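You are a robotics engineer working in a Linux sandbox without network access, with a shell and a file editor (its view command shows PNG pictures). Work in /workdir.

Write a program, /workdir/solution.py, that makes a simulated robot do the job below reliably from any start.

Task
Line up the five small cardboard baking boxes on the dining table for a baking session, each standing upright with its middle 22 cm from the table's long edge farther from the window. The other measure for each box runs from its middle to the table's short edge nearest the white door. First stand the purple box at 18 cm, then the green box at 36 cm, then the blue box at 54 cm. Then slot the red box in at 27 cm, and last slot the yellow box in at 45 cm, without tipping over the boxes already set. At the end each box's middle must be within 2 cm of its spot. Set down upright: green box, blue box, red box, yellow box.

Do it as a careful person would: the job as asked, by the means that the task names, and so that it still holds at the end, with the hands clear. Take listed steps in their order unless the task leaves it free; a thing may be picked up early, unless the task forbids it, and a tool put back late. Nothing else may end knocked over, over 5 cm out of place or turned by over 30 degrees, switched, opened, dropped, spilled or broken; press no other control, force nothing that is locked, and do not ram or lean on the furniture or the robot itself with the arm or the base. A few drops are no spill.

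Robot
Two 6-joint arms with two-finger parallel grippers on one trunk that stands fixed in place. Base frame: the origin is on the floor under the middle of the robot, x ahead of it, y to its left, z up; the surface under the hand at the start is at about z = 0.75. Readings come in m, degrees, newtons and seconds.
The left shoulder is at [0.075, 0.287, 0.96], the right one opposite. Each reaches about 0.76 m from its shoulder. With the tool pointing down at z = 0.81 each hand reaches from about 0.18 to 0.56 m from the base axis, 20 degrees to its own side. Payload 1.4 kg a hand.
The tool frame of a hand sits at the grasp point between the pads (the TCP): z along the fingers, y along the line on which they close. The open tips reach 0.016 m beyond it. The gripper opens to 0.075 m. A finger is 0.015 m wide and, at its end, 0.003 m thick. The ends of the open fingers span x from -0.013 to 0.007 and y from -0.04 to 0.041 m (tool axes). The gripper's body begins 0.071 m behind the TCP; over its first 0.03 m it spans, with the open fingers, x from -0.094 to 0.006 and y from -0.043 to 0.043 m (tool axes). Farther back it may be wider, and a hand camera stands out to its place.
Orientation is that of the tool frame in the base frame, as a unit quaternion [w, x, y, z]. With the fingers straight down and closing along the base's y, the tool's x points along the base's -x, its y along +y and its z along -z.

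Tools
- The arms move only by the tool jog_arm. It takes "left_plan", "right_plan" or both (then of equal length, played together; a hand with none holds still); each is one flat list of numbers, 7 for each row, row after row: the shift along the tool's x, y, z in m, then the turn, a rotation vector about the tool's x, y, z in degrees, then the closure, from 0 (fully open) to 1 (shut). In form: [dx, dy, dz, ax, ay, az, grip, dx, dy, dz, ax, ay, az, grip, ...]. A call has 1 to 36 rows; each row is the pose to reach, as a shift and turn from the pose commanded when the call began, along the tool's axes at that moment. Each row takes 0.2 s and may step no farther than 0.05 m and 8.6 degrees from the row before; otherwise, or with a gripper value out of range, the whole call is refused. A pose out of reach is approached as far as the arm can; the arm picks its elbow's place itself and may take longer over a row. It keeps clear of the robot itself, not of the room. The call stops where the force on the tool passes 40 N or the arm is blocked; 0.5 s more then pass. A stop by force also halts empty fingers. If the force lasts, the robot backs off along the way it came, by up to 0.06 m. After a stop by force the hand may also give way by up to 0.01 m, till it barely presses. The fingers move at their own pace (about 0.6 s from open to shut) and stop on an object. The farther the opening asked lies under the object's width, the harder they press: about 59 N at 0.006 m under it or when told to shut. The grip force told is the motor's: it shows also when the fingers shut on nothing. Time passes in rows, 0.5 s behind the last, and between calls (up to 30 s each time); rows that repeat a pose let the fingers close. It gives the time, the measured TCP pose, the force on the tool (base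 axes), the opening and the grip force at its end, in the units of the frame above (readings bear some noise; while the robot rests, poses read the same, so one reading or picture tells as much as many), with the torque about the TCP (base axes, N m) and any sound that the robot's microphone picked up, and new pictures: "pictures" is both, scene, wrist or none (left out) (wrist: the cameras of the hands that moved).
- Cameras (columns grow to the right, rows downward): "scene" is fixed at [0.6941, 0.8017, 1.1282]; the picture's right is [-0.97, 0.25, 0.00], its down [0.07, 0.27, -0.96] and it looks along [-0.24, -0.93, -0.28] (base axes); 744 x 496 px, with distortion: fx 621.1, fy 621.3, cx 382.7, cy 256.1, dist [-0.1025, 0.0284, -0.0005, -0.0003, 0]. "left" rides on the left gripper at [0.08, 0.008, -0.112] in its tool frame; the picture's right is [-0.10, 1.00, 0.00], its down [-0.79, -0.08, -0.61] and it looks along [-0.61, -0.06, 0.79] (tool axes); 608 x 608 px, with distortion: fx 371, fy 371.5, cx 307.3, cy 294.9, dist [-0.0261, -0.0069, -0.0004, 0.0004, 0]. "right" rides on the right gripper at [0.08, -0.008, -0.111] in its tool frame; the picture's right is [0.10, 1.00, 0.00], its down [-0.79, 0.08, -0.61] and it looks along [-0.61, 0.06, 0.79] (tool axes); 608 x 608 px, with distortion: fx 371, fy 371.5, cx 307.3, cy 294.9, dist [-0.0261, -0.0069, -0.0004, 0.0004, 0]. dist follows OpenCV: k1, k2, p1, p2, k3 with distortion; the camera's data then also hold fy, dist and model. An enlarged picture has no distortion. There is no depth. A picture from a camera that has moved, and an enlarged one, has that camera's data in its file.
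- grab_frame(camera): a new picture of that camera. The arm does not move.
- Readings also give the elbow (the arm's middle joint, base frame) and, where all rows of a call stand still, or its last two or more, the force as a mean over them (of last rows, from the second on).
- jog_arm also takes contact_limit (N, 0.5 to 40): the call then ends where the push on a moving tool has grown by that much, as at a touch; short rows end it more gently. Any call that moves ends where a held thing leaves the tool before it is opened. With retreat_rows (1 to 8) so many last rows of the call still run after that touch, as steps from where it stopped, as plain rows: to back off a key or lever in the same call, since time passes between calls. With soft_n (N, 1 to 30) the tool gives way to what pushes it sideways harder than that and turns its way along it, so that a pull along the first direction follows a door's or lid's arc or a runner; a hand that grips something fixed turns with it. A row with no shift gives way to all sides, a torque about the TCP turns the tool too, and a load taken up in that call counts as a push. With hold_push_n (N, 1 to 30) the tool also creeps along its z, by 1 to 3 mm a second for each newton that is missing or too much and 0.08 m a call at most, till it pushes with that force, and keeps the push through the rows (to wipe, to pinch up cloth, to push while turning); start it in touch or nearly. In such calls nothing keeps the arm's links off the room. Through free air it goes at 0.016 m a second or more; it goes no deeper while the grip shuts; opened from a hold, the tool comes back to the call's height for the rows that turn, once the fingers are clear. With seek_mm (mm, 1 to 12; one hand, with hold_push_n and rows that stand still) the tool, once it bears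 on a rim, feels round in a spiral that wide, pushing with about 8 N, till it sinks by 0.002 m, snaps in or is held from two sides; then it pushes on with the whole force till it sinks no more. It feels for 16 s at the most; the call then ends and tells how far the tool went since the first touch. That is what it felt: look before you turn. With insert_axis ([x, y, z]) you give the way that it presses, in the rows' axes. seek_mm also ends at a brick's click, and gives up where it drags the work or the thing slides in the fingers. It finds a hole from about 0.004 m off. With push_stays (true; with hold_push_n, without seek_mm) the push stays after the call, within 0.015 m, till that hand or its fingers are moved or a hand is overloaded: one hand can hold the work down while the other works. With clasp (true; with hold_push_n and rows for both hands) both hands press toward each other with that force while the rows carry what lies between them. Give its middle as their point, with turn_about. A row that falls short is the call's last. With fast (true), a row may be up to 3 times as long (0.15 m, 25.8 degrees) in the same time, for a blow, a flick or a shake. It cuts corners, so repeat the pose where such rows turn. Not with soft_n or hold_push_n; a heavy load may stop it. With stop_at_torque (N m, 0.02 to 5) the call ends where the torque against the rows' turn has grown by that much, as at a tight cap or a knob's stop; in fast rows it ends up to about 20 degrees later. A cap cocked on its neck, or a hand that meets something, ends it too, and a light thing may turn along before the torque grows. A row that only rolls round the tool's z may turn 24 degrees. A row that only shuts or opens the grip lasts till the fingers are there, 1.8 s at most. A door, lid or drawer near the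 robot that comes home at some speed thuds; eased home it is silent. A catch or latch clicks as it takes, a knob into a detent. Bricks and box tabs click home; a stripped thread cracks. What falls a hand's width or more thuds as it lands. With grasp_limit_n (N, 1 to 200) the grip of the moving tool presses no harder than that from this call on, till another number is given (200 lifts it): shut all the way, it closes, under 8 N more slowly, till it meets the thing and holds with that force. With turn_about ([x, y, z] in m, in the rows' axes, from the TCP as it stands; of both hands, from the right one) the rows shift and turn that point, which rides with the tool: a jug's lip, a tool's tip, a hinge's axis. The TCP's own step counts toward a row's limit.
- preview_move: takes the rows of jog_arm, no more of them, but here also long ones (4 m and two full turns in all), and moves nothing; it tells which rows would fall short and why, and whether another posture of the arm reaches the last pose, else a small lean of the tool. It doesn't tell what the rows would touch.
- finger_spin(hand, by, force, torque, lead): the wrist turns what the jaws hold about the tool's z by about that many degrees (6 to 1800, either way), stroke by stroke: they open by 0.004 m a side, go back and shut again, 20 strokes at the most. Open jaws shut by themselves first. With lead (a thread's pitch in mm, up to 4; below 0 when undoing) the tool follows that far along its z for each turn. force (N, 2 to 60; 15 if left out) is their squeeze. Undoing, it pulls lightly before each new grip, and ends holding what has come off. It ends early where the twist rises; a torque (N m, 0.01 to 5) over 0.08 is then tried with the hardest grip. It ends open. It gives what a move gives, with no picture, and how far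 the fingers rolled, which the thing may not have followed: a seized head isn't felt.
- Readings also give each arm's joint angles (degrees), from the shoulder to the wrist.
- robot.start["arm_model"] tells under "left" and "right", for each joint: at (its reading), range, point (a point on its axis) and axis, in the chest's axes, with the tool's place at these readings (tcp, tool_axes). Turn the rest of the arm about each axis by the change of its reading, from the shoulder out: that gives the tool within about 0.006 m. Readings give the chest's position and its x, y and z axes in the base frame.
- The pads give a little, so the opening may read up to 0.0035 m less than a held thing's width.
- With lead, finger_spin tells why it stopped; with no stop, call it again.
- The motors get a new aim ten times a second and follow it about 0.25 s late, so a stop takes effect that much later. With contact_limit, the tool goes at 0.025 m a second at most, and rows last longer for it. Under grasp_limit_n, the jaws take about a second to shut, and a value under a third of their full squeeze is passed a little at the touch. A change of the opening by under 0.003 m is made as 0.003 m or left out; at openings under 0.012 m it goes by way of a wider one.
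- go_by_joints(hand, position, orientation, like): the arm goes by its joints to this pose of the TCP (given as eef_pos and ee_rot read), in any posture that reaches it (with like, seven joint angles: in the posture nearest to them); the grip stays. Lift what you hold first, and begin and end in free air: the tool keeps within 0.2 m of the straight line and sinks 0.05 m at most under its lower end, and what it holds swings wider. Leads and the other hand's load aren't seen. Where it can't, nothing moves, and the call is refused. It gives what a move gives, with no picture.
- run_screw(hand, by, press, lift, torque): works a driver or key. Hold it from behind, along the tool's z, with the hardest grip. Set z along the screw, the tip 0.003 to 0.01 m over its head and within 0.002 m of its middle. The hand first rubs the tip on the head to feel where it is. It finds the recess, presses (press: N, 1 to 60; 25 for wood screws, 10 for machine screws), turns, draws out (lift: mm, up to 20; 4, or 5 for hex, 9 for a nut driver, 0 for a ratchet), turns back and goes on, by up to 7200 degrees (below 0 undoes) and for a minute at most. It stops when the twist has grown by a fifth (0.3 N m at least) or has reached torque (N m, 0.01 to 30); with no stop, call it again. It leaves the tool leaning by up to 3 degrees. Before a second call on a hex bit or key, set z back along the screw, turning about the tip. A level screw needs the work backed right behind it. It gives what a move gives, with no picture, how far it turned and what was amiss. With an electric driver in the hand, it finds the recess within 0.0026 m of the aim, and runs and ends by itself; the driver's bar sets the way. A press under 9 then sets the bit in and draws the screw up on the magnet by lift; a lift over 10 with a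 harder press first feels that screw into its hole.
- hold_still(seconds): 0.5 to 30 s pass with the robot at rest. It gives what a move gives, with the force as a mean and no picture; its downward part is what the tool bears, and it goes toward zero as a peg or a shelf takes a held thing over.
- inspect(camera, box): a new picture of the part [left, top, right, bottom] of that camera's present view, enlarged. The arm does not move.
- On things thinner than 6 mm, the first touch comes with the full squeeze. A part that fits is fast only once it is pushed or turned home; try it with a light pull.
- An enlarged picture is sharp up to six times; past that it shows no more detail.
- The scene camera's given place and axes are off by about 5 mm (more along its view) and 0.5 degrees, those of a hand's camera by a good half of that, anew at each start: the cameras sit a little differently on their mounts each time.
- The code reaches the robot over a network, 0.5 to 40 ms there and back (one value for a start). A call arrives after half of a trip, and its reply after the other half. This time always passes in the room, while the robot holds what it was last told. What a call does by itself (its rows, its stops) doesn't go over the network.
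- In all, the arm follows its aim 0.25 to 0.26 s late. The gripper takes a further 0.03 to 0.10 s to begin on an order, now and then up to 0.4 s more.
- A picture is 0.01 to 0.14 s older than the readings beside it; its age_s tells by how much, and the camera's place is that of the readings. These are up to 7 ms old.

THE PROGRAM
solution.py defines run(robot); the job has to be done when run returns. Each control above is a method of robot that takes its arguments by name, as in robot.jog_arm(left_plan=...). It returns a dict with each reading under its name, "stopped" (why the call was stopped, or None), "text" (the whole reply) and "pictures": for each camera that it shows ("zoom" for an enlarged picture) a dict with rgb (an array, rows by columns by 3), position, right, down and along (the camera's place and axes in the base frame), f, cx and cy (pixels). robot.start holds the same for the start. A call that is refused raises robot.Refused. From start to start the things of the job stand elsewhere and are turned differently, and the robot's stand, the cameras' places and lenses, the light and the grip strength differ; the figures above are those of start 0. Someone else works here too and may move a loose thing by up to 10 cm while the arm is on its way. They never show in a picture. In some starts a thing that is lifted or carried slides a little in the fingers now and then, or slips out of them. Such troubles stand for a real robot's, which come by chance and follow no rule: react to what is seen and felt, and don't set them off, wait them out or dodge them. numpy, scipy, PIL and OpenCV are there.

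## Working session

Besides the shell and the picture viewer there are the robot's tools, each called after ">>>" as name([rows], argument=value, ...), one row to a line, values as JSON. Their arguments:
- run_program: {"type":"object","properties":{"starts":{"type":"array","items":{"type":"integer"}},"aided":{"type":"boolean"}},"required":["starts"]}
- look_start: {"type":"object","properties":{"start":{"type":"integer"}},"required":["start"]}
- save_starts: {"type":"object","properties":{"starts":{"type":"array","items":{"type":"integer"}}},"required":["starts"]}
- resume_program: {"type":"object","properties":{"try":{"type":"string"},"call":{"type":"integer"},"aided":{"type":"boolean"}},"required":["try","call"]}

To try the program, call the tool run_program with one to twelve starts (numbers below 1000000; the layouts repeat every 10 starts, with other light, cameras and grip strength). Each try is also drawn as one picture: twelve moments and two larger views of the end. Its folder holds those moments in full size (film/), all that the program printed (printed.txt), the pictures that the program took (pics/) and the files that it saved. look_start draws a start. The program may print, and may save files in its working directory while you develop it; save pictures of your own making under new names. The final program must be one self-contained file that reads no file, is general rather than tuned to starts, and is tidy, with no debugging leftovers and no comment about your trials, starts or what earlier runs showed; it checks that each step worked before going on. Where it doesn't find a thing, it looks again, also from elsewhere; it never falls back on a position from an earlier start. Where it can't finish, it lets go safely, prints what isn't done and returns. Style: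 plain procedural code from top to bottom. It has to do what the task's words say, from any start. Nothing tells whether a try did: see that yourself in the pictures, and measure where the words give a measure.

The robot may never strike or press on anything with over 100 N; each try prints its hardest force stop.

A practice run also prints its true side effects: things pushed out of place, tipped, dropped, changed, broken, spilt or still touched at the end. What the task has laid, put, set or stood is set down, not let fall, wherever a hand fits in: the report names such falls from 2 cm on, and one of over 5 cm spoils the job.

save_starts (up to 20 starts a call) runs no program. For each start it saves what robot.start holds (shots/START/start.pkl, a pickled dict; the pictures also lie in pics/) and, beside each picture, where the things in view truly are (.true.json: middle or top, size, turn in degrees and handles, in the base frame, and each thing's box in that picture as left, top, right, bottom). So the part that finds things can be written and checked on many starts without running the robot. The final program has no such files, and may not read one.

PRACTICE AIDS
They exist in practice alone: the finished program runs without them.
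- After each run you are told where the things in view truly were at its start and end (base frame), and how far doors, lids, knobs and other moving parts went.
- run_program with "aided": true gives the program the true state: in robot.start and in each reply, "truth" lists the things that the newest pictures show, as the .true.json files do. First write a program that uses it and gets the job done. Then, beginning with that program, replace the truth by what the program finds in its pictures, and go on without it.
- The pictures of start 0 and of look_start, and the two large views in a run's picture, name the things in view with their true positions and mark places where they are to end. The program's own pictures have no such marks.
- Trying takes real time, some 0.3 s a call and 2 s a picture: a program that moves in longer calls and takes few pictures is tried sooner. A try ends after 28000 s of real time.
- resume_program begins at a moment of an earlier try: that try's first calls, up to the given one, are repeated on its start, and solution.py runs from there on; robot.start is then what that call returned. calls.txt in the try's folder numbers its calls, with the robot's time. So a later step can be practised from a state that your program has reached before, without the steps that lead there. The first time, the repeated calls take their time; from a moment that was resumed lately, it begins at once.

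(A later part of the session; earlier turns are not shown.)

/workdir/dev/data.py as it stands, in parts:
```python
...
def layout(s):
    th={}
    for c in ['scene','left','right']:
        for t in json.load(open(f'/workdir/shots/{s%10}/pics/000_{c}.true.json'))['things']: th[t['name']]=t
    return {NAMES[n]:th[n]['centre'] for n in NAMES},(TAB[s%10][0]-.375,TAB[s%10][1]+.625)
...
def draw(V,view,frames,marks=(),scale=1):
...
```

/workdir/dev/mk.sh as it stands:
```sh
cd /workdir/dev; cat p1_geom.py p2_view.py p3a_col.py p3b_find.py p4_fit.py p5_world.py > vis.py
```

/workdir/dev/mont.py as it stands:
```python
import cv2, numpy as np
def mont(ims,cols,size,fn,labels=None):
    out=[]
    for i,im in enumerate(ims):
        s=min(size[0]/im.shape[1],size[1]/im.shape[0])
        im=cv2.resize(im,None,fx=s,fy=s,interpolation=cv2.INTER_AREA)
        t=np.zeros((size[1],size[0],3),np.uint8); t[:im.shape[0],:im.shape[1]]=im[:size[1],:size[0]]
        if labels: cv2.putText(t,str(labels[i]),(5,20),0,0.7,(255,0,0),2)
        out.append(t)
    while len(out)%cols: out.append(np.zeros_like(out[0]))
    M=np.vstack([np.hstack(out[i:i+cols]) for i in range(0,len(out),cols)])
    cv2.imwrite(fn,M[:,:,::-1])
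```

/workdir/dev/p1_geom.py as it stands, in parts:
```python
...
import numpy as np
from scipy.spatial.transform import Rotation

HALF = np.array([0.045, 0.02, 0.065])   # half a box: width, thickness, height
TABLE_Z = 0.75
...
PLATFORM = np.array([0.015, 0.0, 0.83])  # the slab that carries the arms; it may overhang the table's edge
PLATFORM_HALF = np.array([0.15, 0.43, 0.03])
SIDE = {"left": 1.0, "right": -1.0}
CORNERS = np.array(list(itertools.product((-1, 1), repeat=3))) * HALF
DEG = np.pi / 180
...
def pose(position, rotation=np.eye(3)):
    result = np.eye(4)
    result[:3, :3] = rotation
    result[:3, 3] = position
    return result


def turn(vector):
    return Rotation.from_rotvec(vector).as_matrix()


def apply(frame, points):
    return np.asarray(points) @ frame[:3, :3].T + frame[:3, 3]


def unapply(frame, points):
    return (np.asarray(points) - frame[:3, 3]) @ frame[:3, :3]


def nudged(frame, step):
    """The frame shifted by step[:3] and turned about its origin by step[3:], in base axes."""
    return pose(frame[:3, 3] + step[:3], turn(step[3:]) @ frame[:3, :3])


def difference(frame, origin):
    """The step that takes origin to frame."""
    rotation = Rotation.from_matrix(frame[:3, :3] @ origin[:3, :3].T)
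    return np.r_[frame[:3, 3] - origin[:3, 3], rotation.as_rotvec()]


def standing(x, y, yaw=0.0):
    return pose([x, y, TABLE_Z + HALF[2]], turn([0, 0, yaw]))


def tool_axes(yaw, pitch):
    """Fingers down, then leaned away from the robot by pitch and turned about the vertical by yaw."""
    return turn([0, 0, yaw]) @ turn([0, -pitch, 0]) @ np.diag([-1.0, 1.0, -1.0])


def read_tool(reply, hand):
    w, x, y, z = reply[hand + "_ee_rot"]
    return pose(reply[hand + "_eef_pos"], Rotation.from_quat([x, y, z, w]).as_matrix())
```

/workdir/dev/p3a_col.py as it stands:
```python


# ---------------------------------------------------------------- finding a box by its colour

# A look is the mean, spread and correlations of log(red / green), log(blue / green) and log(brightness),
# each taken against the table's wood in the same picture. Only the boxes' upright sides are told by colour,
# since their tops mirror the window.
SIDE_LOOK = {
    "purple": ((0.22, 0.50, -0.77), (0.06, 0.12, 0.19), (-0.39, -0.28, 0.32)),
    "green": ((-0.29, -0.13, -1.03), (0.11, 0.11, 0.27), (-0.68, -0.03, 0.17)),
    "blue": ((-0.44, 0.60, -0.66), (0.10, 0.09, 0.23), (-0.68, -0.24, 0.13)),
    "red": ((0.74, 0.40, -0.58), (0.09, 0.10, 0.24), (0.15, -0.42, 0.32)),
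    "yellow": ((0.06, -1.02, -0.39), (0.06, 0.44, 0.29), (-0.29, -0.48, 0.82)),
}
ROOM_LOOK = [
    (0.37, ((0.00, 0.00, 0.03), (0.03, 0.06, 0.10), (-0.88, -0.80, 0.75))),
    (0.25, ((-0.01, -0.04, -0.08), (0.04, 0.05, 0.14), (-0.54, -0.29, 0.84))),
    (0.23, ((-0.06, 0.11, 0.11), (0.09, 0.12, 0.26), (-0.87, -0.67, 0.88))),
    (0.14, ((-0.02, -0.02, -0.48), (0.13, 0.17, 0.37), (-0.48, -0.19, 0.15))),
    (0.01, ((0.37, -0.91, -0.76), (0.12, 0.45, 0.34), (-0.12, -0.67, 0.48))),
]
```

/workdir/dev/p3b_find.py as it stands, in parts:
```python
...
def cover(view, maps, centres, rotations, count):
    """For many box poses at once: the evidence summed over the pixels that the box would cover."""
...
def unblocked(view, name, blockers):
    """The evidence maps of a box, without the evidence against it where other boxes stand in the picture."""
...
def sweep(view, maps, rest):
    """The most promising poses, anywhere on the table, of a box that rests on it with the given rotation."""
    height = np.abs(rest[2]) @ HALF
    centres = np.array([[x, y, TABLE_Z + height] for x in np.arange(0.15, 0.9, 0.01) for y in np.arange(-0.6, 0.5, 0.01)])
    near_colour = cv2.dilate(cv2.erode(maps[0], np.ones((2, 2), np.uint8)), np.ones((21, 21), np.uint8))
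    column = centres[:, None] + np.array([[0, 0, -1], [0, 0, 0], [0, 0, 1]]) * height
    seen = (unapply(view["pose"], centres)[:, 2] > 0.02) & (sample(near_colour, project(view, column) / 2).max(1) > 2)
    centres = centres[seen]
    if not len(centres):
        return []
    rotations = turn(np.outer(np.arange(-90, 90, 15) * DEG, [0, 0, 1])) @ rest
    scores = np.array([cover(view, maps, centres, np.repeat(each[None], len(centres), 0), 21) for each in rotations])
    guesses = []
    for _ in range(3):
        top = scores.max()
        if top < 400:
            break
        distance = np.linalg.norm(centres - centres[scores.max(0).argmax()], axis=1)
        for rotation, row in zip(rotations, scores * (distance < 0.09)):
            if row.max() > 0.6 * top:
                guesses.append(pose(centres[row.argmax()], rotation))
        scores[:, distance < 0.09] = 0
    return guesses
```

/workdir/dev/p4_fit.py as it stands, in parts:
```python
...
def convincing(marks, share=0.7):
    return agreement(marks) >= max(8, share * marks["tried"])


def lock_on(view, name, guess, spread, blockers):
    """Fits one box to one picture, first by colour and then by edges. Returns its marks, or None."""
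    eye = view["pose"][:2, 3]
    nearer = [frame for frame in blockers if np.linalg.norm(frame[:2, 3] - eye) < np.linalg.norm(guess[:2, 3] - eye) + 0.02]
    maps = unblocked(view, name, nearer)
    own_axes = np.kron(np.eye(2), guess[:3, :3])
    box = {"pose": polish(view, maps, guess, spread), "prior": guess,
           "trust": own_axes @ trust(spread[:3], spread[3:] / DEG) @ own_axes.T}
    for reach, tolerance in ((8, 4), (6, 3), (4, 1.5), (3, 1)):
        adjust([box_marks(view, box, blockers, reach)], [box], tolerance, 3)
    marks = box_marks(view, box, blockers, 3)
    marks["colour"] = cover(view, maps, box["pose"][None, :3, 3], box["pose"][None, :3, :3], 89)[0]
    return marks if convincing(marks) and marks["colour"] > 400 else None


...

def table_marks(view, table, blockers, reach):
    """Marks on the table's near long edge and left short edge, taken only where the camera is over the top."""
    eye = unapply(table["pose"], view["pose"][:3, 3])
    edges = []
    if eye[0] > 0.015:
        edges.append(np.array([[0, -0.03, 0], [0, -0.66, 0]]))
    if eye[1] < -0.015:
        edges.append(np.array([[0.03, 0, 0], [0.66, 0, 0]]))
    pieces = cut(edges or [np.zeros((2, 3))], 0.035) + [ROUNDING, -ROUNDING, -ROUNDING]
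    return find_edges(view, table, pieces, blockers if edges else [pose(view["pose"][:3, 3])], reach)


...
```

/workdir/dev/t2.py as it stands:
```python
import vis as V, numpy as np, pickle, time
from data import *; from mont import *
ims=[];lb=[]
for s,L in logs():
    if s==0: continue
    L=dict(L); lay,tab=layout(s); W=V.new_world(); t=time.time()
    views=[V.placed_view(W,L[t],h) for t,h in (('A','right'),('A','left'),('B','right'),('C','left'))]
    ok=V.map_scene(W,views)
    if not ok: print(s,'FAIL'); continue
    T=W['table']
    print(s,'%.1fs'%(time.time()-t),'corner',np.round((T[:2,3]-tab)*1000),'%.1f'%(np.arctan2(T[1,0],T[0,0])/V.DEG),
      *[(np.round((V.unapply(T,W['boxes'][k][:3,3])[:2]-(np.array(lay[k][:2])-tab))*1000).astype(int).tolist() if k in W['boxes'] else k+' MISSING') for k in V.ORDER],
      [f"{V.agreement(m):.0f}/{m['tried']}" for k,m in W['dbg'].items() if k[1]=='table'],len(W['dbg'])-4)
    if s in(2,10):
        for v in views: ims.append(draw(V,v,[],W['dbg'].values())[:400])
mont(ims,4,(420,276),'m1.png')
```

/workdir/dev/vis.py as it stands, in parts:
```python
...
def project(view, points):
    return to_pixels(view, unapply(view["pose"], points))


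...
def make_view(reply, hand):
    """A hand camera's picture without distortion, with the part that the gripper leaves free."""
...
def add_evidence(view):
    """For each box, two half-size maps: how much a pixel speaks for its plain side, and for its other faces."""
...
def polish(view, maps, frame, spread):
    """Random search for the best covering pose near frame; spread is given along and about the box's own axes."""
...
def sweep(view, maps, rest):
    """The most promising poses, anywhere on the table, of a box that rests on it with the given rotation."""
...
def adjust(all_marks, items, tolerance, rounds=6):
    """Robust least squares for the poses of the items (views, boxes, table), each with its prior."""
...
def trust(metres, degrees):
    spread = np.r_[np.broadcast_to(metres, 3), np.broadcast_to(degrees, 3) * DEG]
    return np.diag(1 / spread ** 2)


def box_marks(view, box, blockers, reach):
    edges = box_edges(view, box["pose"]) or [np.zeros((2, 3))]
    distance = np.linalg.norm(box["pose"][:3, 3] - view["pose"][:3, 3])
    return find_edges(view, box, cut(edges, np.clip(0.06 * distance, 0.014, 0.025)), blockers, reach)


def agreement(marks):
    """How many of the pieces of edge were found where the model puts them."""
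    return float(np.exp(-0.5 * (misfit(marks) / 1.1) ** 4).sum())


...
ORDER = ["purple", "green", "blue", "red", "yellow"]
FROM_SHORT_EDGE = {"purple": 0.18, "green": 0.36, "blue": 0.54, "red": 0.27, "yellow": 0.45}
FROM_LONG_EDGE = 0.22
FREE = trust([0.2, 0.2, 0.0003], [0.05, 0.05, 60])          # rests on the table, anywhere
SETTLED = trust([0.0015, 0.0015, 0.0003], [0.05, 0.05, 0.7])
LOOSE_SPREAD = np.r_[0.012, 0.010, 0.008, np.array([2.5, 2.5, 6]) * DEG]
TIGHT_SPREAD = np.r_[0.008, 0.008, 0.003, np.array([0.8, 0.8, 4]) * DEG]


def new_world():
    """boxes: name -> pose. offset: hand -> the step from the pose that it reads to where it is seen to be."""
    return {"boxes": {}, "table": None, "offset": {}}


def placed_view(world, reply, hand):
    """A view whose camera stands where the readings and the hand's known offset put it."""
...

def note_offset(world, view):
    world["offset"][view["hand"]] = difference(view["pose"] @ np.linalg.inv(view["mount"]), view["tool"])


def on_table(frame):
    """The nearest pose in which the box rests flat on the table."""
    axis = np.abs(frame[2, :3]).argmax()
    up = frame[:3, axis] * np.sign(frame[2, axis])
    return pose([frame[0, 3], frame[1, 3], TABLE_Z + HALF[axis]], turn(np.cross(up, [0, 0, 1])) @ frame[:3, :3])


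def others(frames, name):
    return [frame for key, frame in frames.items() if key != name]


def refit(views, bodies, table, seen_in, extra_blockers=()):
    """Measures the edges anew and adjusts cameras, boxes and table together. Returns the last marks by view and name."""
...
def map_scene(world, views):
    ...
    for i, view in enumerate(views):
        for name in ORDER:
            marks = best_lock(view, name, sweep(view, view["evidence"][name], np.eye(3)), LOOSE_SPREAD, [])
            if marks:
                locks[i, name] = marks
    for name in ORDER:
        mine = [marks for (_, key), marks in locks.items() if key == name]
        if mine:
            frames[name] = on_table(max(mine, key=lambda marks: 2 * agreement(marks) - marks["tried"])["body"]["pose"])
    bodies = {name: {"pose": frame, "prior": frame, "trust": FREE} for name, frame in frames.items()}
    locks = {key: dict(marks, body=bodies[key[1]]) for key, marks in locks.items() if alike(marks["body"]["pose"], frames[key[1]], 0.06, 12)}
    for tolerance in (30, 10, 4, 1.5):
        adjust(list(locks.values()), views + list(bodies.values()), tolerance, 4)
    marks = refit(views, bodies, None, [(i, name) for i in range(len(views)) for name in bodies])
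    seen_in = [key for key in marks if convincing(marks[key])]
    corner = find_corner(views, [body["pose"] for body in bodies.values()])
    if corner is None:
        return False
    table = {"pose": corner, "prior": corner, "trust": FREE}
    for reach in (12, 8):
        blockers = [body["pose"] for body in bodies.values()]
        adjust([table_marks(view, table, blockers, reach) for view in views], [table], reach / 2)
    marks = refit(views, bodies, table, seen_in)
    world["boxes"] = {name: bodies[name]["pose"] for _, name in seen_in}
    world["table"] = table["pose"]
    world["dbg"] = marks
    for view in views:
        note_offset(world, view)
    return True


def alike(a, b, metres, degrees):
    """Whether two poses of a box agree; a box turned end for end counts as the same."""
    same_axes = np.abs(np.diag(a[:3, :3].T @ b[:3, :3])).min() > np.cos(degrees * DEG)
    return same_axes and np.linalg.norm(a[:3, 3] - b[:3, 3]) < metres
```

```bash
cd /workdir/dev; sh mk.sh; cat > t3.py <<'E'
import vis as V, numpy as np, pickle, time
from data import *; from mont import *
L=dict(pickle.load(open('/workdir/runs/003_start9/log.pkl','rb')))
for h in ('left','right'):
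    print([ (j['range']) for j in L['start']['arm_model'][h]['joints']] if 'joints' in L['start']['arm_model'][h] else L['start']['arm_model'][h])
W=V.new_world(); view=V.placed_view(W,L['A'],'right')
g=V.sweep(view,view['evidence']['green'],np.eye(3))
ims=[]
for guess in g[:12]:
    maps=view['evidence']['green']; spread=V.LOOSE_SPREAD
    own=np.kron(np.eye(2),guess[:3,:3])
    p=V.polish(view,maps,guess,spread)
    box={"pose":p,"prior":guess,"trust":own@V.trust(spread[:3],spread[3:]/V.DEG)@own.T}
    for reach,tol in ((8,4),(6,3),(4,1.5),(3,1)): V.adjust([V.box_marks(view,box,[],reach)],[box],tol,3)
    m=V.box_marks(view,box,[],3)
    yaw=np.degrees(np.arctan2(guess[1,0],guess[0,0]))
    print(np.round(guess[:3,3],2),round(yaw),np.round(box['pose'][:3,3],3),'%.0f/%d'%(V.agreement(m),m['tried']))
    if abs(yaw)<20:
        c=V.project(view,guess[:3,3]).astype(int)*3
        ims.append(draw(V,view,[box['pose']],[m],3)[max(0,c[1]-200):c[1]+200,c[0]-200:c[0]+200])
c=V.project(view,g[0][:3,3]).astype(int)*3
ims=[draw(V,view,[],[],3)[max(0,c[1]-200):c[1]+200,c[0]-200:c[0]+200]]+ims[:2]
mont(ims,3,(400,400),'m1.png')
E
python t3.py
```

```text
{'at': [30.8, 15.13, 0.0, 93.79, 70.71, 89.69, 30.67], 'range': [[-148.0, 173.0], [-88.0, 118.0], [0.0, 0.0], [2.0, 175.0], [-88.0, 88.0], [2.0, 178.0], [-118.0, 118.0]], 'point': [[0.06, 0.3, -0.0409], [0.0772, 0.2897, 0.0], [0.0772, 0.2897, 0.0], [0.1364, 0.2544, 0.2548], [0.3521, 0.1258, 0.2321], [0.3865, 0.1054, 0.1584], [0.3526, 0.1253, 0.1228]], 'axis': [[0.0, 0.0, -1.0], [0.5121, 0.8589, 0.0], [0.0, 0.0, 0.0], [0.5121, 0.8589, 0.0], [0.5121, 0.8589, 0.0], [0.8589, -0.5121, 0.0063], [-0.0026, 0.0079, 1.0]], 'slides': [False, False, False, False, False, False, False], 'tcp': [0.309, 0.1244, -0.0083], 'tool_axes': [[-1.0, 0.0023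, -0.0027], [0.0023, 1.0, -0.0079], [0.0026, -0.0079, -1.0]]}
{'at': [28.19, 10.93, 0.0, 88.61, 80.49, 89.67, 28.29], 'range': [[-148.0, 173.0], [-88.0, 118.0], [0.0, 0.0], [2.0, 175.0], [-88.0, 88.0], [2.0, 178.0], [-118.0, 118.0]], 'point': [[0.06, -0.3, -0.0409], [0.0776, -0.2905, 0.0], [0.0776, -0.2905, 0.0], [0.1217, -0.2669, 0.2592], [0.3434, -0.1481, 0.2778], [0.3782, -0.1294, 0.2038], [0.3433, -0.1479, 0.1685]], 'axis': [[0.0, 0.0, 1.0], [-0.4724, 0.8814, 0.0], [0.0, 0.0, 0.0], [-0.4724, 0.8814, 0.0], [-0.4724, 0.8814, 0.0], [-0.8814, -0.4724, 0.0005], [-0.0032, 0.0049, -1.0]], 'slides': [False, False, False, False, False, False, False], 'tcp': [0.2989, -0.1472, 0.0376], 'tool_axes': [[-1.0, 0.0017, 0.0032], [0.0017, 1.0, 0.0049], [-0.0032, 0.0049, -1.0]]}
[ 0.55 -0.19  0.82] -45 [ 0.556 -0.189  0.814] 11/30
[ 0.56 -0.19  0.82] -30 [ 0.559 -0.181  0.816] 14/30
[ 0.56 -0.18  0.82] -15 [ 0.567 -0.171  0.813] 16/30
[ 0.56 -0.16  0.82] 0 [ 0.569 -0.166  0.811] 17/30
[ 0.56 -0.15  0.82] 15 [ 0.559 -0.154  0.819] 8/14
[ 0.57 -0.14  0.82] 30 [ 0.563 -0.142  0.815] 16/30
[ 0.53 -0.14  0.82] 45 [ 0.529 -0.139  0.825] 16/30
[ 0.55 -0.13  0.82] 60 [ 0.546 -0.135  0.807] 14/30
[ 0.51 -0.48  0.82] -90 [ 0.51  -0.486  0.815] 5/20
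[ 0.49 -0.47  0.82] -75 [ 0.495 -0.472  0.816] 5/20
[ 0.5  -0.47  0.82] -60 [ 0.503 -0.465  0.815] 5/23
[ 0.51 -0.46  0.82] -45 [ 0.508 -0.462  0.816] 7/26
```

View /workdir/dev/m1.png

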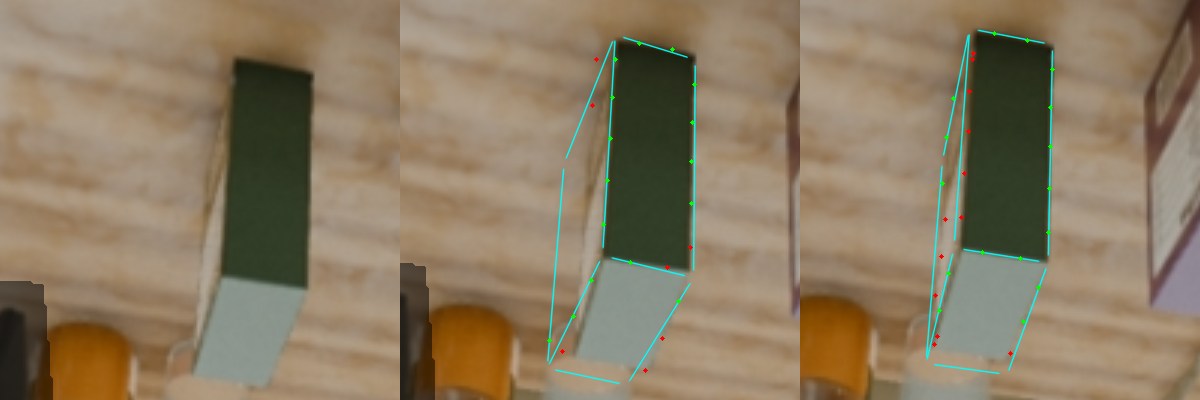

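```bash
cd /workdir/dev; python - <<'E'
s=open('p4_fit.py').read()
a=s.index('def lock_on'); b=s.index('def table_marks')
s=s[:a]+'''def merit(marks):
    return 2 * agreement(marks) - marks["tried"]


def lock_on(view, name, guess, spread, blockers):
    """Fits one box to one picture, first by colour and then by edges. Returns its marks, or None."""
    eye = view["pose"][:3, 3]
    distance = np.linalg.norm(guess[:2, 3] - eye[:2])
    maps = unblocked(view, name, [frame for frame in blockers if np.linalg.norm(frame[:2, 3] - eye[:2]) < distance + 0.02])
    own_axes = np.kron(np.eye(2), guess[:3, :3])
    prior_trust = own_axes @ trust(spread[:3], spread[3:] / DEG) @ own_axes.T
    by_colour = polish(view, maps, guess, spread)
    deeper = np.r_[0.04 * (by_colour[:3, 3] - eye), 0, 0, 0]
    fits = []
    for start, first_reach in ((by_colour, 8), (by_colour, 4), (guess, 8), (nudged(by_colour, deeper), 4),
                               (nudged(by_colour, -deeper), 4)):
        box = {"pose": start, "prior": guess, "trust": prior_trust}
        for reach, tolerance in ((first_reach, first_reach / 2), (0.75 * first_reach, 0.4 * first_reach), (4, 1.5), (3, 1)):
            adjust([box_marks(view, box, blockers, reach)], [box], tolerance, 3)
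        fits.append(box_marks(view, box, blockers, 3))
        if convincing(fits[-1], 0.9) or agreement(fits[0]) < 0.35 * fits[0]["tried"] and len(fits) >= 3:
            break
    marks = max(fits, key=merit)
    frame = marks["body"]["pose"]
    marks["colour"] = cover(view, maps, frame[None, :3, 3], frame[None, :3, :3], 89)[0]
    return marks if convincing(marks) and marks["colour"] > 400 else None


def best_lock(view, name, guesses, spread, blockers):
    found = []
    for guess in guesses:
        marks = lock_on(view, name, guess, spread, blockers)
        if marks and convincing(marks, 0.85) and marks["tried"] >= 18:
            return marks
        found += [marks] if marks else []
    return max(found, key=lambda marks: merit(marks) * marks["colour"] ** 0.5, default=None)


'''+s[b:]
open('p4_fit.py','w').write(s)
s=open('p3b_find.py').read()
s=s.replace('''        for rotation, row in zip(rotations, scores * (distance < 0.09)):
            if row.max() > 0.6 * top:
                guesses.append(pose(centres[row.argmax()], rotation))
''','''        nearby = scores * (distance < 0.09)
        for i in np.argsort(-nearby.max(1))[:7]:
            if nearby[i].max() > 0.6 * top:
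                guesses.append(pose(centres[nearby[i].argmax()], rotations[i]))
''')
open('p3b_find.py','w').write(s)
E
sh mk.sh; python t2.py
```

```text
1 7.6s corner [-0.  6.] -0.1 [3, -2] [3, -3] [3, -4] [2, 0] [2, -2] ['5/5', '14/14', '15/21', '14/18'] 16
2 FAIL
3 7.8s corner [-0.  4.] 0.3 [0, -3] [0, -5] [-1, -5] [-1, -1] [0, -2] ['3/3', '10/10', '16/18', '15/15'] 16
4 6.5s corner [-3. -0.] 0.8 [0, -2] [1, -4] [0, -4] [0, -1] [0, -1] ['2/2', '12/12', '14/17', '18/18'] 17
5 9.1s corner [4. 4.] -0.6 [0, -3] [1, -3] [0, -4] [0, -1] [1, -2] ['4/4', '10/10', '15/18', '20/20'] 15
6 7.2s corner [4. 3.] 0.1 [0, -2] [0, -3] [-1, -3] [0, -1] [0, -2] ['4/5', '13/13', '16/21', '14/14'] 18
7 10.8s corner [7. 4.] 0.2 [1, -1] [1, -3] [2, -3] [1, 0] [1, -1] ['3/3', '8/8', '18/19', '12/12'] 19
8 9.0s corner [10.  4.] -0.8 [3, -3] [3, -2] [4, -4] [2, -1] [2, -1] ['6/6', '12/12', '16/18', '14/14'] 17
9 8.6s corner [-2. -2.] 0.9 [0, -2] [1, -2] [1, -4] [0, -1] [0, -2] ['7/8', '11/11', '21/21', '19/19'] 16
10 6.3s corner [-2.  3.] 0.6 [2, -3] [2, -3] [3, -4] [2, -1] [2, -2] ['5/5', '10/10', '16/18', '14/14'] 15
```

```bash
cd /workdir/dev; python - <<'E'
s=open('p5_world.py').read()
s=s.replace('''TIGHT_SPREAD = np.r_[0.008, 0.008, 0.003, np.array([0.8, 0.8, 4]) * DEG]
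''','''TIGHT_SPREAD = np.r_[0.006, 0.006, 0.004, np.array([1, 1, 2.5]) * DEG]
HELD_SPREAD = np.r_[0.006, 0.003, 0.007, np.array([2, 5, 2]) * DEG]
''')
s=s.replace('''SETTLED = trust''','''FIXED = trust(0.0001, 0.01)
SETTLED = trust''')
a=s.index('def new_world'); b=s.index('def note_offset')
s=s[:a]+'''def new_world(reply):
    return {"reply": reply,     # the newest readings
            "table": None,      # the pose of the table's near left corner
            "boxes": {},        # name -> pose, for the boxes that rest on the table
            "held": None,       # the box in a hand: its name, the hand, and its pose in the tool frame
            "offset": {},       # hand -> the step from the pose that it reads to where it is seen to be
            "closure": {hand: 0.0 for hand in SIDE}}


def hand_pose(world, hand):
    return nudged(read_tool(world["reply"], hand), world["offset"].get(hand, np.zeros(6)))


def as_read(world, hand, frame):
    """What the hand reads when it truly is at frame."""
    return nudged(frame, -world["offset"].get(hand, np.zeros(6)))


def held_pose(world):
    return hand_pose(world, world["held"]["hand"]) @ world["held"]["grip"]


def placed_view(world, hand):
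    """The hand's newest picture, with the camera where the readings and the hand's known offset put it."""
    view = make_view(world["reply"], hand)
    add_evidence(view)
    view["pose"] = view["prior"] = hand_pose(world, hand) @ view["mount"]
    view["trust"] = trust(0.004, 0.8) if hand in world["offset"] else trust(0.006, 2.5)
    return view


'''+s[b:]
s=s.replace('''    world["dbg"] = marks\n''','')
s=s.replace('''key=lambda marks: 2 * agreement(marks) - marks["tried"])''','key=merit)')
s=s.replace('''    marks = refit(views, bodies, table, seen_in)
''','''    refit(views, bodies, table, seen_in)
''')
a=s.index('def alike')
s=s[:a]+'''def alike(a, b, metres, degrees):
    step = difference(a, b)
    return np.linalg.norm(step[:3]) < metres and np.linalg.norm(step[3:]) < degrees * DEG


def measure_grip(world, view):
    """Finds how the held box sits in the fingers. Returns whether the picture showed it there."""
    held = world["held"]
    tool = hand_pose(world, held["hand"])
    guess = tool @ held["grip"]
    marks = lock_on(view, held["name"], guess, HELD_SPREAD, []) or lock_on(view, held["name"], guess, 3 * HELD_SPREAD, [])
    if marks:
        held["grip"] = np.linalg.inv(tool) @ marks["body"]["pose"]
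    return marks is not None


def observe(world, hand):
    """Updates the boxes and the hand's offset from the hand's newest picture. Returns the boxes that it showed."""
    view = placed_view(world, hand)
    held, known = world["held"], world["boxes"]
    shown = {held["name"]} if held and held["hand"] == hand and measure_grip(world, view) else set()
    carried = [held_pose(world)] if held else []
    bodies, locks = {}, []
    for name in ORDER:
        if held and name == held["name"]:
            continue
        blockers = others(known, name) + carried
        marks = lock_on(view, name, known[name], TIGHT_SPREAD, blockers) if name in known else None
        marks = marks or best_lock(view, name, sweep(view, view["evidence"][name], np.eye(3)), LOOSE_SPREAD, blockers)
        if marks:
            steady = name in known and alike(marks["body"]["pose"], known[name], 0.03, 8)
            frame = known[name] if steady else on_table(marks["body"]["pose"])
            bodies[name] = {"pose": frame, "prior": frame, "trust": SETTLED if steady else FREE}
            locks.append(dict(marks, body=bodies[name]))
    for tolerance in (30, 10, 4, 1.5):
        adjust(locks, [view] + list(bodies.values()), tolerance, 3)
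    for body in bodies.values():
        if not alike(body["pose"], body["prior"], 0.004, 2):
            body["trust"] = FREE
    table = {"pose": world["table"], "prior": world["table"], "trust": FIXED}
    unseen = [frame for name, frame in known.items() if name not in bodies]
    marks = refit([view], bodies, table if len(bodies) >= 2 else None, [(0, name) for name in bodies], unseen + carried)
    for name, body in bodies.items():
        if convincing(marks[0, name], 0.6):
            known[name] = body["pose"]
            shown.add(name)
    note_offset(world, view)
    return shown
'''
open('p5_world.py','w').write(s)
E
cat > p6_plan.py <<'E'


# ---------------------------------------------------------------- planning grasps and routes

GRASP_DEPTH = 0.025                     # the grasp point lies this far under the box's top
HOVER = 0.10                            # where the straight approach begins
LIFTS = np.array([0.0, 0.025, 0.045, 0.16])   # a box travels low, and over the others only if it must
LIFT_COST = np.array([1.0, 1.0, 2.0, 12.0])
GRID = 0.01
REGRASP_COST = 3.0
RIM = [(x, y) for x in np.linspace(-1, 1, 7) for y in (-1, 1)] + [(-1, 0), (1, 0)]
BOX_POINTS = np.r_[np.array([(x, y, -1) for x, y in RIM]) * HALF, CORNERS[1::2]]


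def yaw_of(frame):
    return np.arctan2(frame[1, 0], frame[0, 0])


def spot(world, name):
    return world["table"] @ pose([FROM_LONG_EDGE, -FROM_SHORT_EDGE[name], HALF[2]])


def spare_reach(hand, positions, rotation):
    """From the arm's geometry: above 0 where it reaches these tool poses, and 1 or more where it does so with ease."""
    upper_arm, forearm, wrist_link = 0.264, 0.2523, 0.0738
    wrist = positions - 0.044 * rotation[:, 0] - 0.1667 * rotation[:, 2] - [0.06, 0.3 * SIDE[hand], 0.96]
    radius = np.linalg.norm(wrist[..., :2], axis=-1)
    outward = wrist[..., :2] / radius[..., None]
    lean = np.arctan2(outward @ rotation[:2, 2], -rotation[2, 2])
    ahead, above = radius - 0.02 - wrist_link * np.sin(lean), wrist[..., 2] + wrist_link * np.cos(lean)
    stretch = np.hypot(ahead, above)
    bend = np.arccos(np.clip((stretch ** 2 - upper_arm ** 2 - forearm ** 2) / (2 * upper_arm * forearm), -1, 1))
    shoulder = np.arctan2(ahead, above) - np.arctan2(forearm * np.sin(bend), upper_arm + forearm * np.cos(bend))
    wrist_bend = 166.2 - (lean + shoulder + bend) / DEG
    radial = np.concatenate([outward * np.cos(lean)[..., None], np.sin(lean)[..., None]], axis=-1)
    roll = np.arctan2(radial @ rotation[:, 1], -radial @ rotation[:, 0]) / DEG
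    return np.minimum.reduce([(0.504 - stretch) / 0.03, (stretch - 0.2) / 0.05,
                              (86 - np.abs(wrist_bend)) / 6, (114 - np.abs(roll)) / 10])


def hand_balls(opening):
    """The outer sides of the fingers, the gripper's body and the camera, as balls (x, y, z, radius) in the tool frame."""
    balls = [(0.08, 0, -0.112, 0.028)] + [(x, y, -0.071, 0) for x in (-0.094, 0.007) for y in (-0.065, 0, 0.065)]
    for z in np.linspace(0.016, -0.064, 9):
        outer = opening / 2 + min(0.003 + 0.32 * (0.016 - z), 0.025)
        balls += [(x, y, z, 0) for x in (-0.01 - 0.9 * (0.016 - z), 0.007) for y in (-outer, outer)]
    return np.array(balls)


def clearance(points, radii, boxes):
    """The smallest gap between a set of balls (last but one axis) and the boxes or the robot's platform."""
    gap = np.full(points.shape[:-2], np.inf)
    for frame, half in [(frame, HALF) for frame in boxes] + [(pose(PLATFORM), PLATFORM_HALF)]:
        beyond = np.abs(unapply(frame, points)) - half
        distance = np.sqrt((np.maximum(beyond, 0) ** 2).sum(-1)) + np.minimum(beyond.max(-1), 0)
        gap = np.minimum(gap, (distance - radii).min(-1))
    return gap


def strain(gap, spare):
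    """The cost per metre of moving with this gap to other things and this much reach to spare."""
    cost = 1 + 4 * np.exp(np.minimum((0.015 - gap) / 0.007, 20)) + 3 * np.maximum(1 - spare, 0) ** 2
    return np.where((gap > -0.004) & (spare > 0), cost, np.inf)


def backed_off(tool, distance):
    """The tool drawn back from a grasp, halfway between straight up and along its fingers."""
    way = np.array([0, 0, 1]) - tool[:3, 2]
    return pose(tool[:3, 3] + distance * way / np.linalg.norm(way), tool[:3, :3])


def approach_cost(world, hand, tool, opening, boxes):
    frames = [backed_off(tool, distance) for distance in np.linspace(0, HOVER, 11)]
    balls = hand_balls(opening)
    gaps = clearance(np.array([apply(frame, balls[:, :3]) for frame in frames]), balls[:, 3], boxes)
    read = np.array([as_read(world, hand, frame) for frame in frames])
    return strain(gaps, spare_reach(hand, read[:, :3, 3], read[0, :3, :3])).mean() * HOVER


def best_opening(world, hand, tool, boxes):
    """(cost, opening): the fingers open wide where they can, and less beside a close neighbour."""
    return min((approach_cost(world, hand, tool, opening, boxes) + 0.3 * ((0.075 - opening) / 0.015) ** 2, opening)
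               for opening in (0.075, 0.068, 0.062, 0.057, 0.053))


def plan_route(world, name, hand, grip, start, aside):
    """The cheapest way to carry a box from start to its spot, or else to a place for a new grasp near it.

    With aside, the box only has to leave the spots of the others. Returns (cost, poses of the box, ends at spot).
    """
    goal, boxes = spot(world, name), others(world["boxes"], name)
    corner = world["table"][:2, 3]
    low = np.minimum(corner + [0.12, -0.75], start[:2, 3] - 0.02)
    high = np.maximum(corner + [0.52, -0.06], start[:2, 3] + 0.02)
    xs, ys = (start[i, 3] + GRID * np.arange(np.ceil((low - start[:2, 3])[i] / GRID), (high - start[:2, 3])[i] / GRID)
              for i in range(2))
    turn_by = yaw_of(goal) - yaw_of(start)
    yaws = np.linspace(yaw_of(goal), yaw_of(start), 1 + int(abs(turn_by) / (8 * DEG) + 0.6))
    nodes = np.stack(np.meshgrid(xs, ys, TABLE_Z + HALF[2] + LIFTS, yaws, indexing="ij"), axis=-1)

    balls = hand_balls(2 * HALF[1])
    shape = np.r_[unapply(grip, balls[:, :3]), BOX_POINTS]
    radii = np.r_[balls[:, 3], np.zeros(len(BOX_POINTS))]
    gaps, spare = np.full(nodes.shape[:-1], -1.0), np.zeros(nodes.shape[:-1])
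    for i, yaw in enumerate(yaws):
        centres, upright = nodes[:, :, :, i, :3], pose([0, 0, 0], turn([0, 0, yaw]))
        tool = as_read(world, hand, upright @ np.linalg.inv(grip))
        spare[..., i] = spare_reach(hand, centres + tool[:3, 3], tool[:3, :3])
        reached = spare[..., i] > 0
        gaps[reached, i] = clearance(np.float32(centres[reached][:, None] + apply(upright, shape)), radii, boxes)
    cost = strain(gaps, spare) * LIFT_COST[:, None]
    first = (np.abs(xs - start[0, 3]).argmin(), np.abs(ys - start[1, 3]).argmin(),
             np.abs(TABLE_Z + HALF[2] + LIFTS - start[2, 3]).argmin(), len(yaws) - 1)
    cost[first] = min(cost[first], 50)

    index = np.arange(cost.size).reshape(cost.shape)
    links = [(index[:-1, :, 1:], index[1:, :, 1:]), (index[:, :-1, 1:], index[:, 1:, 1:]),
             (index[:-1, :-1, 1:], index[1:, 1:, 1:]), (index[:-1, 1:, 1:], index[1:, :-1, 1:]),
             (index[:, :, :-1], index[:, :, 1:]), (index[:, :, 1:, :-1], index[:, :, 1:, 1:])]
    a, b = (np.concatenate([link[end].ravel() for link in links]) for end in range(2))
    flat = nodes.reshape(-1, 4)
    weight = np.linalg.norm((flat[a] - flat[b]) * [1, 1, 1, 0.1], axis=1) * (cost.flat[a] + cost.flat[b]) / 2
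    usable = np.isfinite(weight)
    graph = coo_matrix((weight[usable], (a[usable], b[usable])), shape=(cost.size, cost.size))
    total, previous = dijkstra(graph.tocsr(), directed=False, indices=index[first], return_predecessors=True)

    to_goal = np.linalg.norm(nodes[:, :, 0, :, :2] - goal[:2, 3], axis=-1) + 0.1 * np.abs(yaws - yaws[0])
    at_goal = np.unravel_index(to_goal.argmin(), to_goal.shape)
    ending = REGRASP_COST + 10 * to_goal + 0.5 * cost[:, :, 0]
    if aside:
        spots = [spot(world, other) for other in ORDER if other != name]
        ending[clearance(nodes[:, :, 0, :, None, :3] + BOX_POINTS, 0, spots) < 0.035] = np.inf
    else:
        ending[at_goal] = 0
    ending += total.reshape(cost.shape)[:, :, 0]
    last = np.unravel_index(ending.argmin(), ending.shape)
    chain = [index[:, :, 0][last]]
    while previous[chain[-1]] >= 0:
        chain.append(previous[chain[-1]])
    route = flat[chain[::-1]]
    arrives = last == at_goal and not aside
    if arrives:
        route[:, :2] += np.linspace(0, 1, len(route))[:, None] * (goal[:2, 3] - route[-1, :2])
    return ending[last], [pose(node[:3], turn([0, 0, node[3]])) for node in route], arrives


def grip_for(pitch):
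    """The box's pose in the tool frame when it is taken by its wide faces, above its middle."""
    return np.linalg.inv(pose([0, 0, HALF[2] - GRASP_DEPTH], tool_axes(0, pitch)))


def plan_grasp(world, name, aside):
    """The hand, grip and opening with which the box is taken and carried most easily, or None."""
    box, boxes = world["boxes"][name], others(world["boxes"], name)
    options = []
    for hand, pitch, end_for_end in itertools.product(SIDE, np.arange(0, 61, 5) * DEG, (0, np.pi)):
        start = box @ pose([0, 0, 0], turn([0, 0, end_for_end]))
        if abs(yaw_of(start)) < 120 * DEG:
            grip = grip_for(pitch)
            cost, opening = best_opening(world, hand, start @ np.linalg.inv(grip), boxes)
            options.append((cost + 0.5 * ((pitch - 20 * DEG) / (30 * DEG)) ** 2, hand, grip, opening, start))
    best, lowest = None, np.inf
    for cost, hand, grip, opening, start in sorted(options, key=lambda option: option[0]):
        if cost + np.linalg.norm(start[:2, 3] - spot(world, name)[:2, 3]) >= lowest:
            break
        cost += plan_route(world, name, hand, grip, start, aside)[0]
        if cost < lowest:
            best, lowest = {"hand": hand, "grip": grip, "opening": opening, "start": start}, cost
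    return best
E
sed -i 's/^from scipy.spatial.transform import Rotation/from scipy.sparse import coo_matrix\nfrom scipy.sparse.csgraph import dijkstra\nfrom scipy.spatial.transform import Rotation/' p1_geom.py
echo 'cd /workdir/dev; cat p1_geom.py p2_view.py p3a_col.py p3b_find.py p4_fit.py p5_world.py p6_plan.py p7_*.py > vis.py' > mk.sh; touch p7_act.py; sh mk.sh
cat > t4.py <<'E'
import vis as V, numpy as np, time, cv2
from data import *; from mont import *
ims=[]
for s in range(10):
    lay,tab=layout(s); W=V.new_world(None); W['table']=V.pose([*tab,0.75]); W['boxes']={k:V.standing(*v[:2]) for k,v in lay.items()}
    im=np.full((400,300,3),255,np.uint8); P=lambda p:np.round(np.c_[(p[:,0]-0.2)*500,(0.42-p[:,1])*480]).astype(np.int32)
    COL=dict(purple=(160,0,200),green=(0,150,0),blue=(0,0,255),red=(255,0,0),yellow=(220,190,0))
    def box(f,c,t): cv2.polylines(im,[P(V.apply(f,V.CORNERS[[0,2,6,4]]))],True,c,t)
    for k,f in W['boxes'].items(): box(f,COL[k],2)
    out=[];t=time.time()
    for n in V.ORDER:
        for it in range(4):
            g=V.plan_grasp(W,n,False)
            if g is None: out.append(n+' NONE'); break
            c,route,arr=V.plan_route(W,n,g['hand'],g['grip'],g['start'],False)
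            R=np.array([r[:3,3] for r in route]); cv2.polylines(im,[P(R)],False,COL[n],1); box(route[-1],COL[n],1)
            tool=np.linalg.inv(g['grip'])
            out.append('%s%s %.0f o%.0f c%.1f l%.0f%s'%(n[0],g['hand'][0].upper(),np.degrees(np.arctan2(tool[0,2],-tool[2,2])),g['opening']*1000,c,(R[:,2].max()-.815)*1000,'' if arr else '*'))
            W['boxes'][n]=route[-1]
            if arr: break
    print(s,'%.0fs'%(time.time()-t),' | '.join(out)); ims.append(im)
mont(ims,5,(300,400),'m1.png',list(range(10)))
E
python t4.py
```

```text
0 5s pR 40 o75 c0.3 l25 | gR 30 o75 c0.3 l25 | bR 45 o75 c0.4 l25 | rL 30 o75 c1.6 l25 | yL 35 o75 c8.1 l25* | yL 50 o75 c5.9 l25
1 3s pL 50 o57 c0.8 l25 | gR 30 o75 c0.2 l25 | bR 20 o75 c0.1 l25 | rL 40 o75 c1.1 l45 | yL 40 o75 c1.3 l45
2 4s pR 40 o75 c0.6 l25 | gR 20 o75 c0.2 l25 | bR 20 o75 c0.2 l25 | rL 20 o53 c0.7 l25 | yL 25 o75 c0.6 l25
3 5s pR 30 o75 c0.3 l25 | gR 20 o68 c0.3 l25 | bR 20 o75 c0.2 l25 | rL 20 o75 c0.4 l25 | yR 55 o75 c0.9 l25
4 4s pL 25 o75 c0.3 l25 | gR 20 o75 c0.4 l25 | bR 20 o75 c0.1 l25 | rL 20 o75 c0.3 l25 | yL 35 o75 c0.8 l45
5 3s pR 55 o75 c0.5 l25 | gR 55 o75 c0.4 l25 | bR 20 o75 c0.2 l25 | rL 25 o75 c0.9 l25 | yellow NONE
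6 5s pR 45 o75 c0.5 l25 | gR 15 o75 c0.4 l25 | bR 20 o75 c0.1 l25 | rL 20 o75 c2.1 l25 | yL 30 o75 c1.1 l25
7 4s pL 30 o53 c0.8 l25 | gR 25 o75 c0.2 l25 | bR 35 o75 c0.3 l25 | rL 25 o75 c1.3 l25 | yL 25 o75 c0.6 l25
8 4s pL 45 o75 c0.4 l25 | gR 45 o75 c0.3 l25 | bR 25 o75 c0.2 l25 | rL 30 o75 c1.6 l25 | yL 35 o75 c2.9 l25
9 5s pL 40 o75 c0.4 l25 | gR 30 o75 c0.3 l25 | bR 25 o75 c0.3 l25 | rL 40 o75 c0.8 l25 | yL 40 o75 c1.1 l45
```

View /workdir/dev/m1.png

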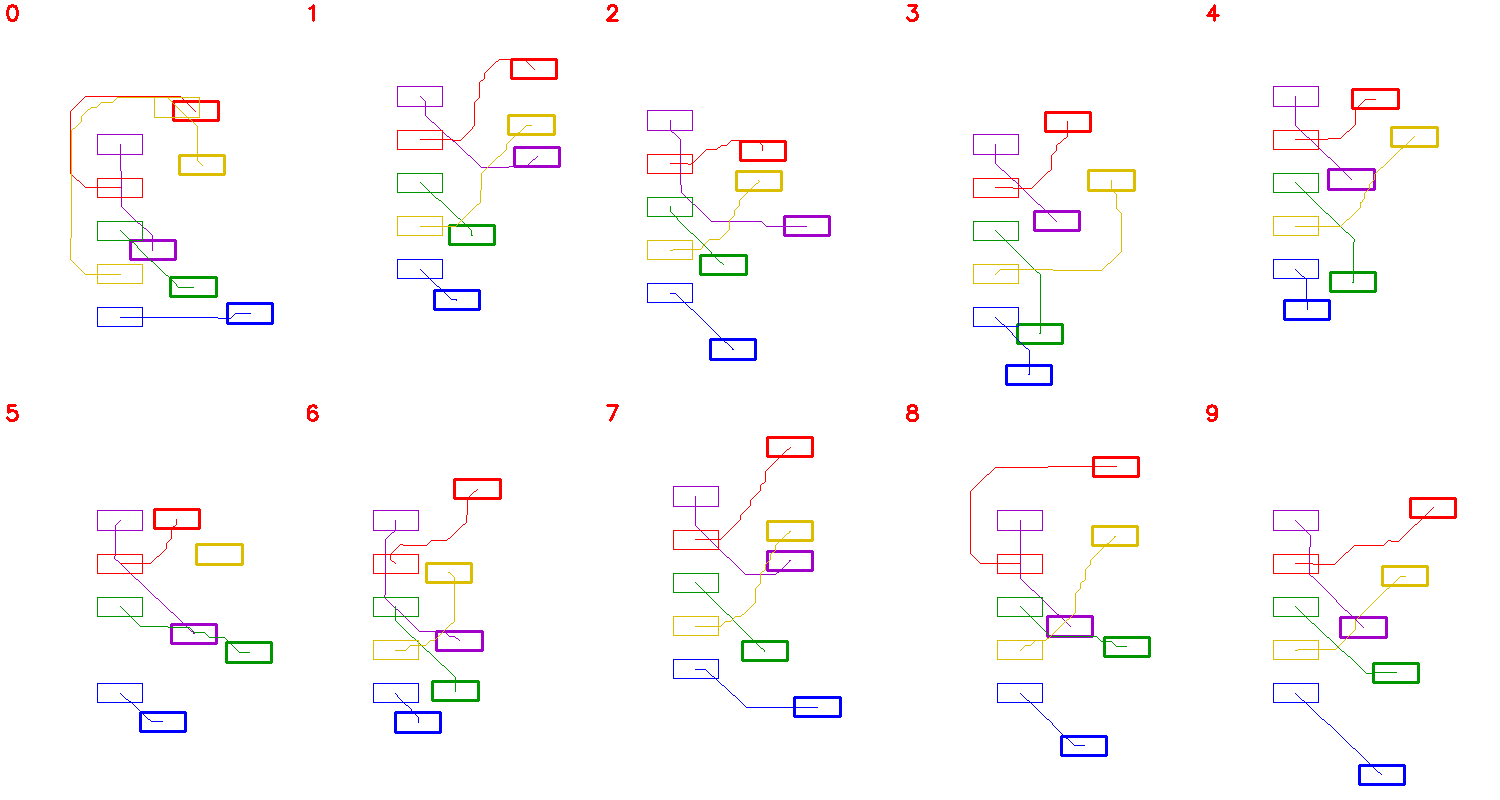

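```bash
cd /workdir/dev; cat > t5.py <<'E'
import vis as V, numpy as np, pickle, cv2
from mont import *
ims=[]
for s in (0,2,3,5,6,7,8,9):
    r=pickle.load(open(f'/workdir/shots/{s}/start.pkl','rb'))
    p=r['pictures']['scene']; K=np.array([[p['f'],0,p['cx']],[0,p['fy'],p['cy']],[0,0,1]])
    rgb=cv2.undistort(np.asarray(p['rgb'],np.uint8),K,np.array(p['dist'],float))
    view=dict(pose=V.pose(p['position'],np.array([p['right'],p['down'],p['along']]).T),focal=np.array([p['f'],p['fy']]),centre=np.array([p['cx'],p['cy']]))
    c=np.array(r['pictures']['left']['position']); u=V.project(view,c); d=V.unapply(view['pose'],c)[2]
    k=p['f']/d*0.001  # px per mm
    M=np.array([[1/(3*k)*k*k,0,0],[0,1,0]]); sc=3/k
    M=np.array([[sc,0,180-sc*u[0]],[0,sc,150-sc*u[1]]]); im=cv2.warpAffine(rgb,M,(360,300),flags=cv2.INTER_CUBIC)
    cv2.circle(im,(180,150),2,(255,0,0),-1); cv2.circle(im,(180,150),60,(255,0,0),1); ims.append(im)
mont(ims,4,(360,300),'m1.png')
E
python t5.py
```

```text
(no output)
```

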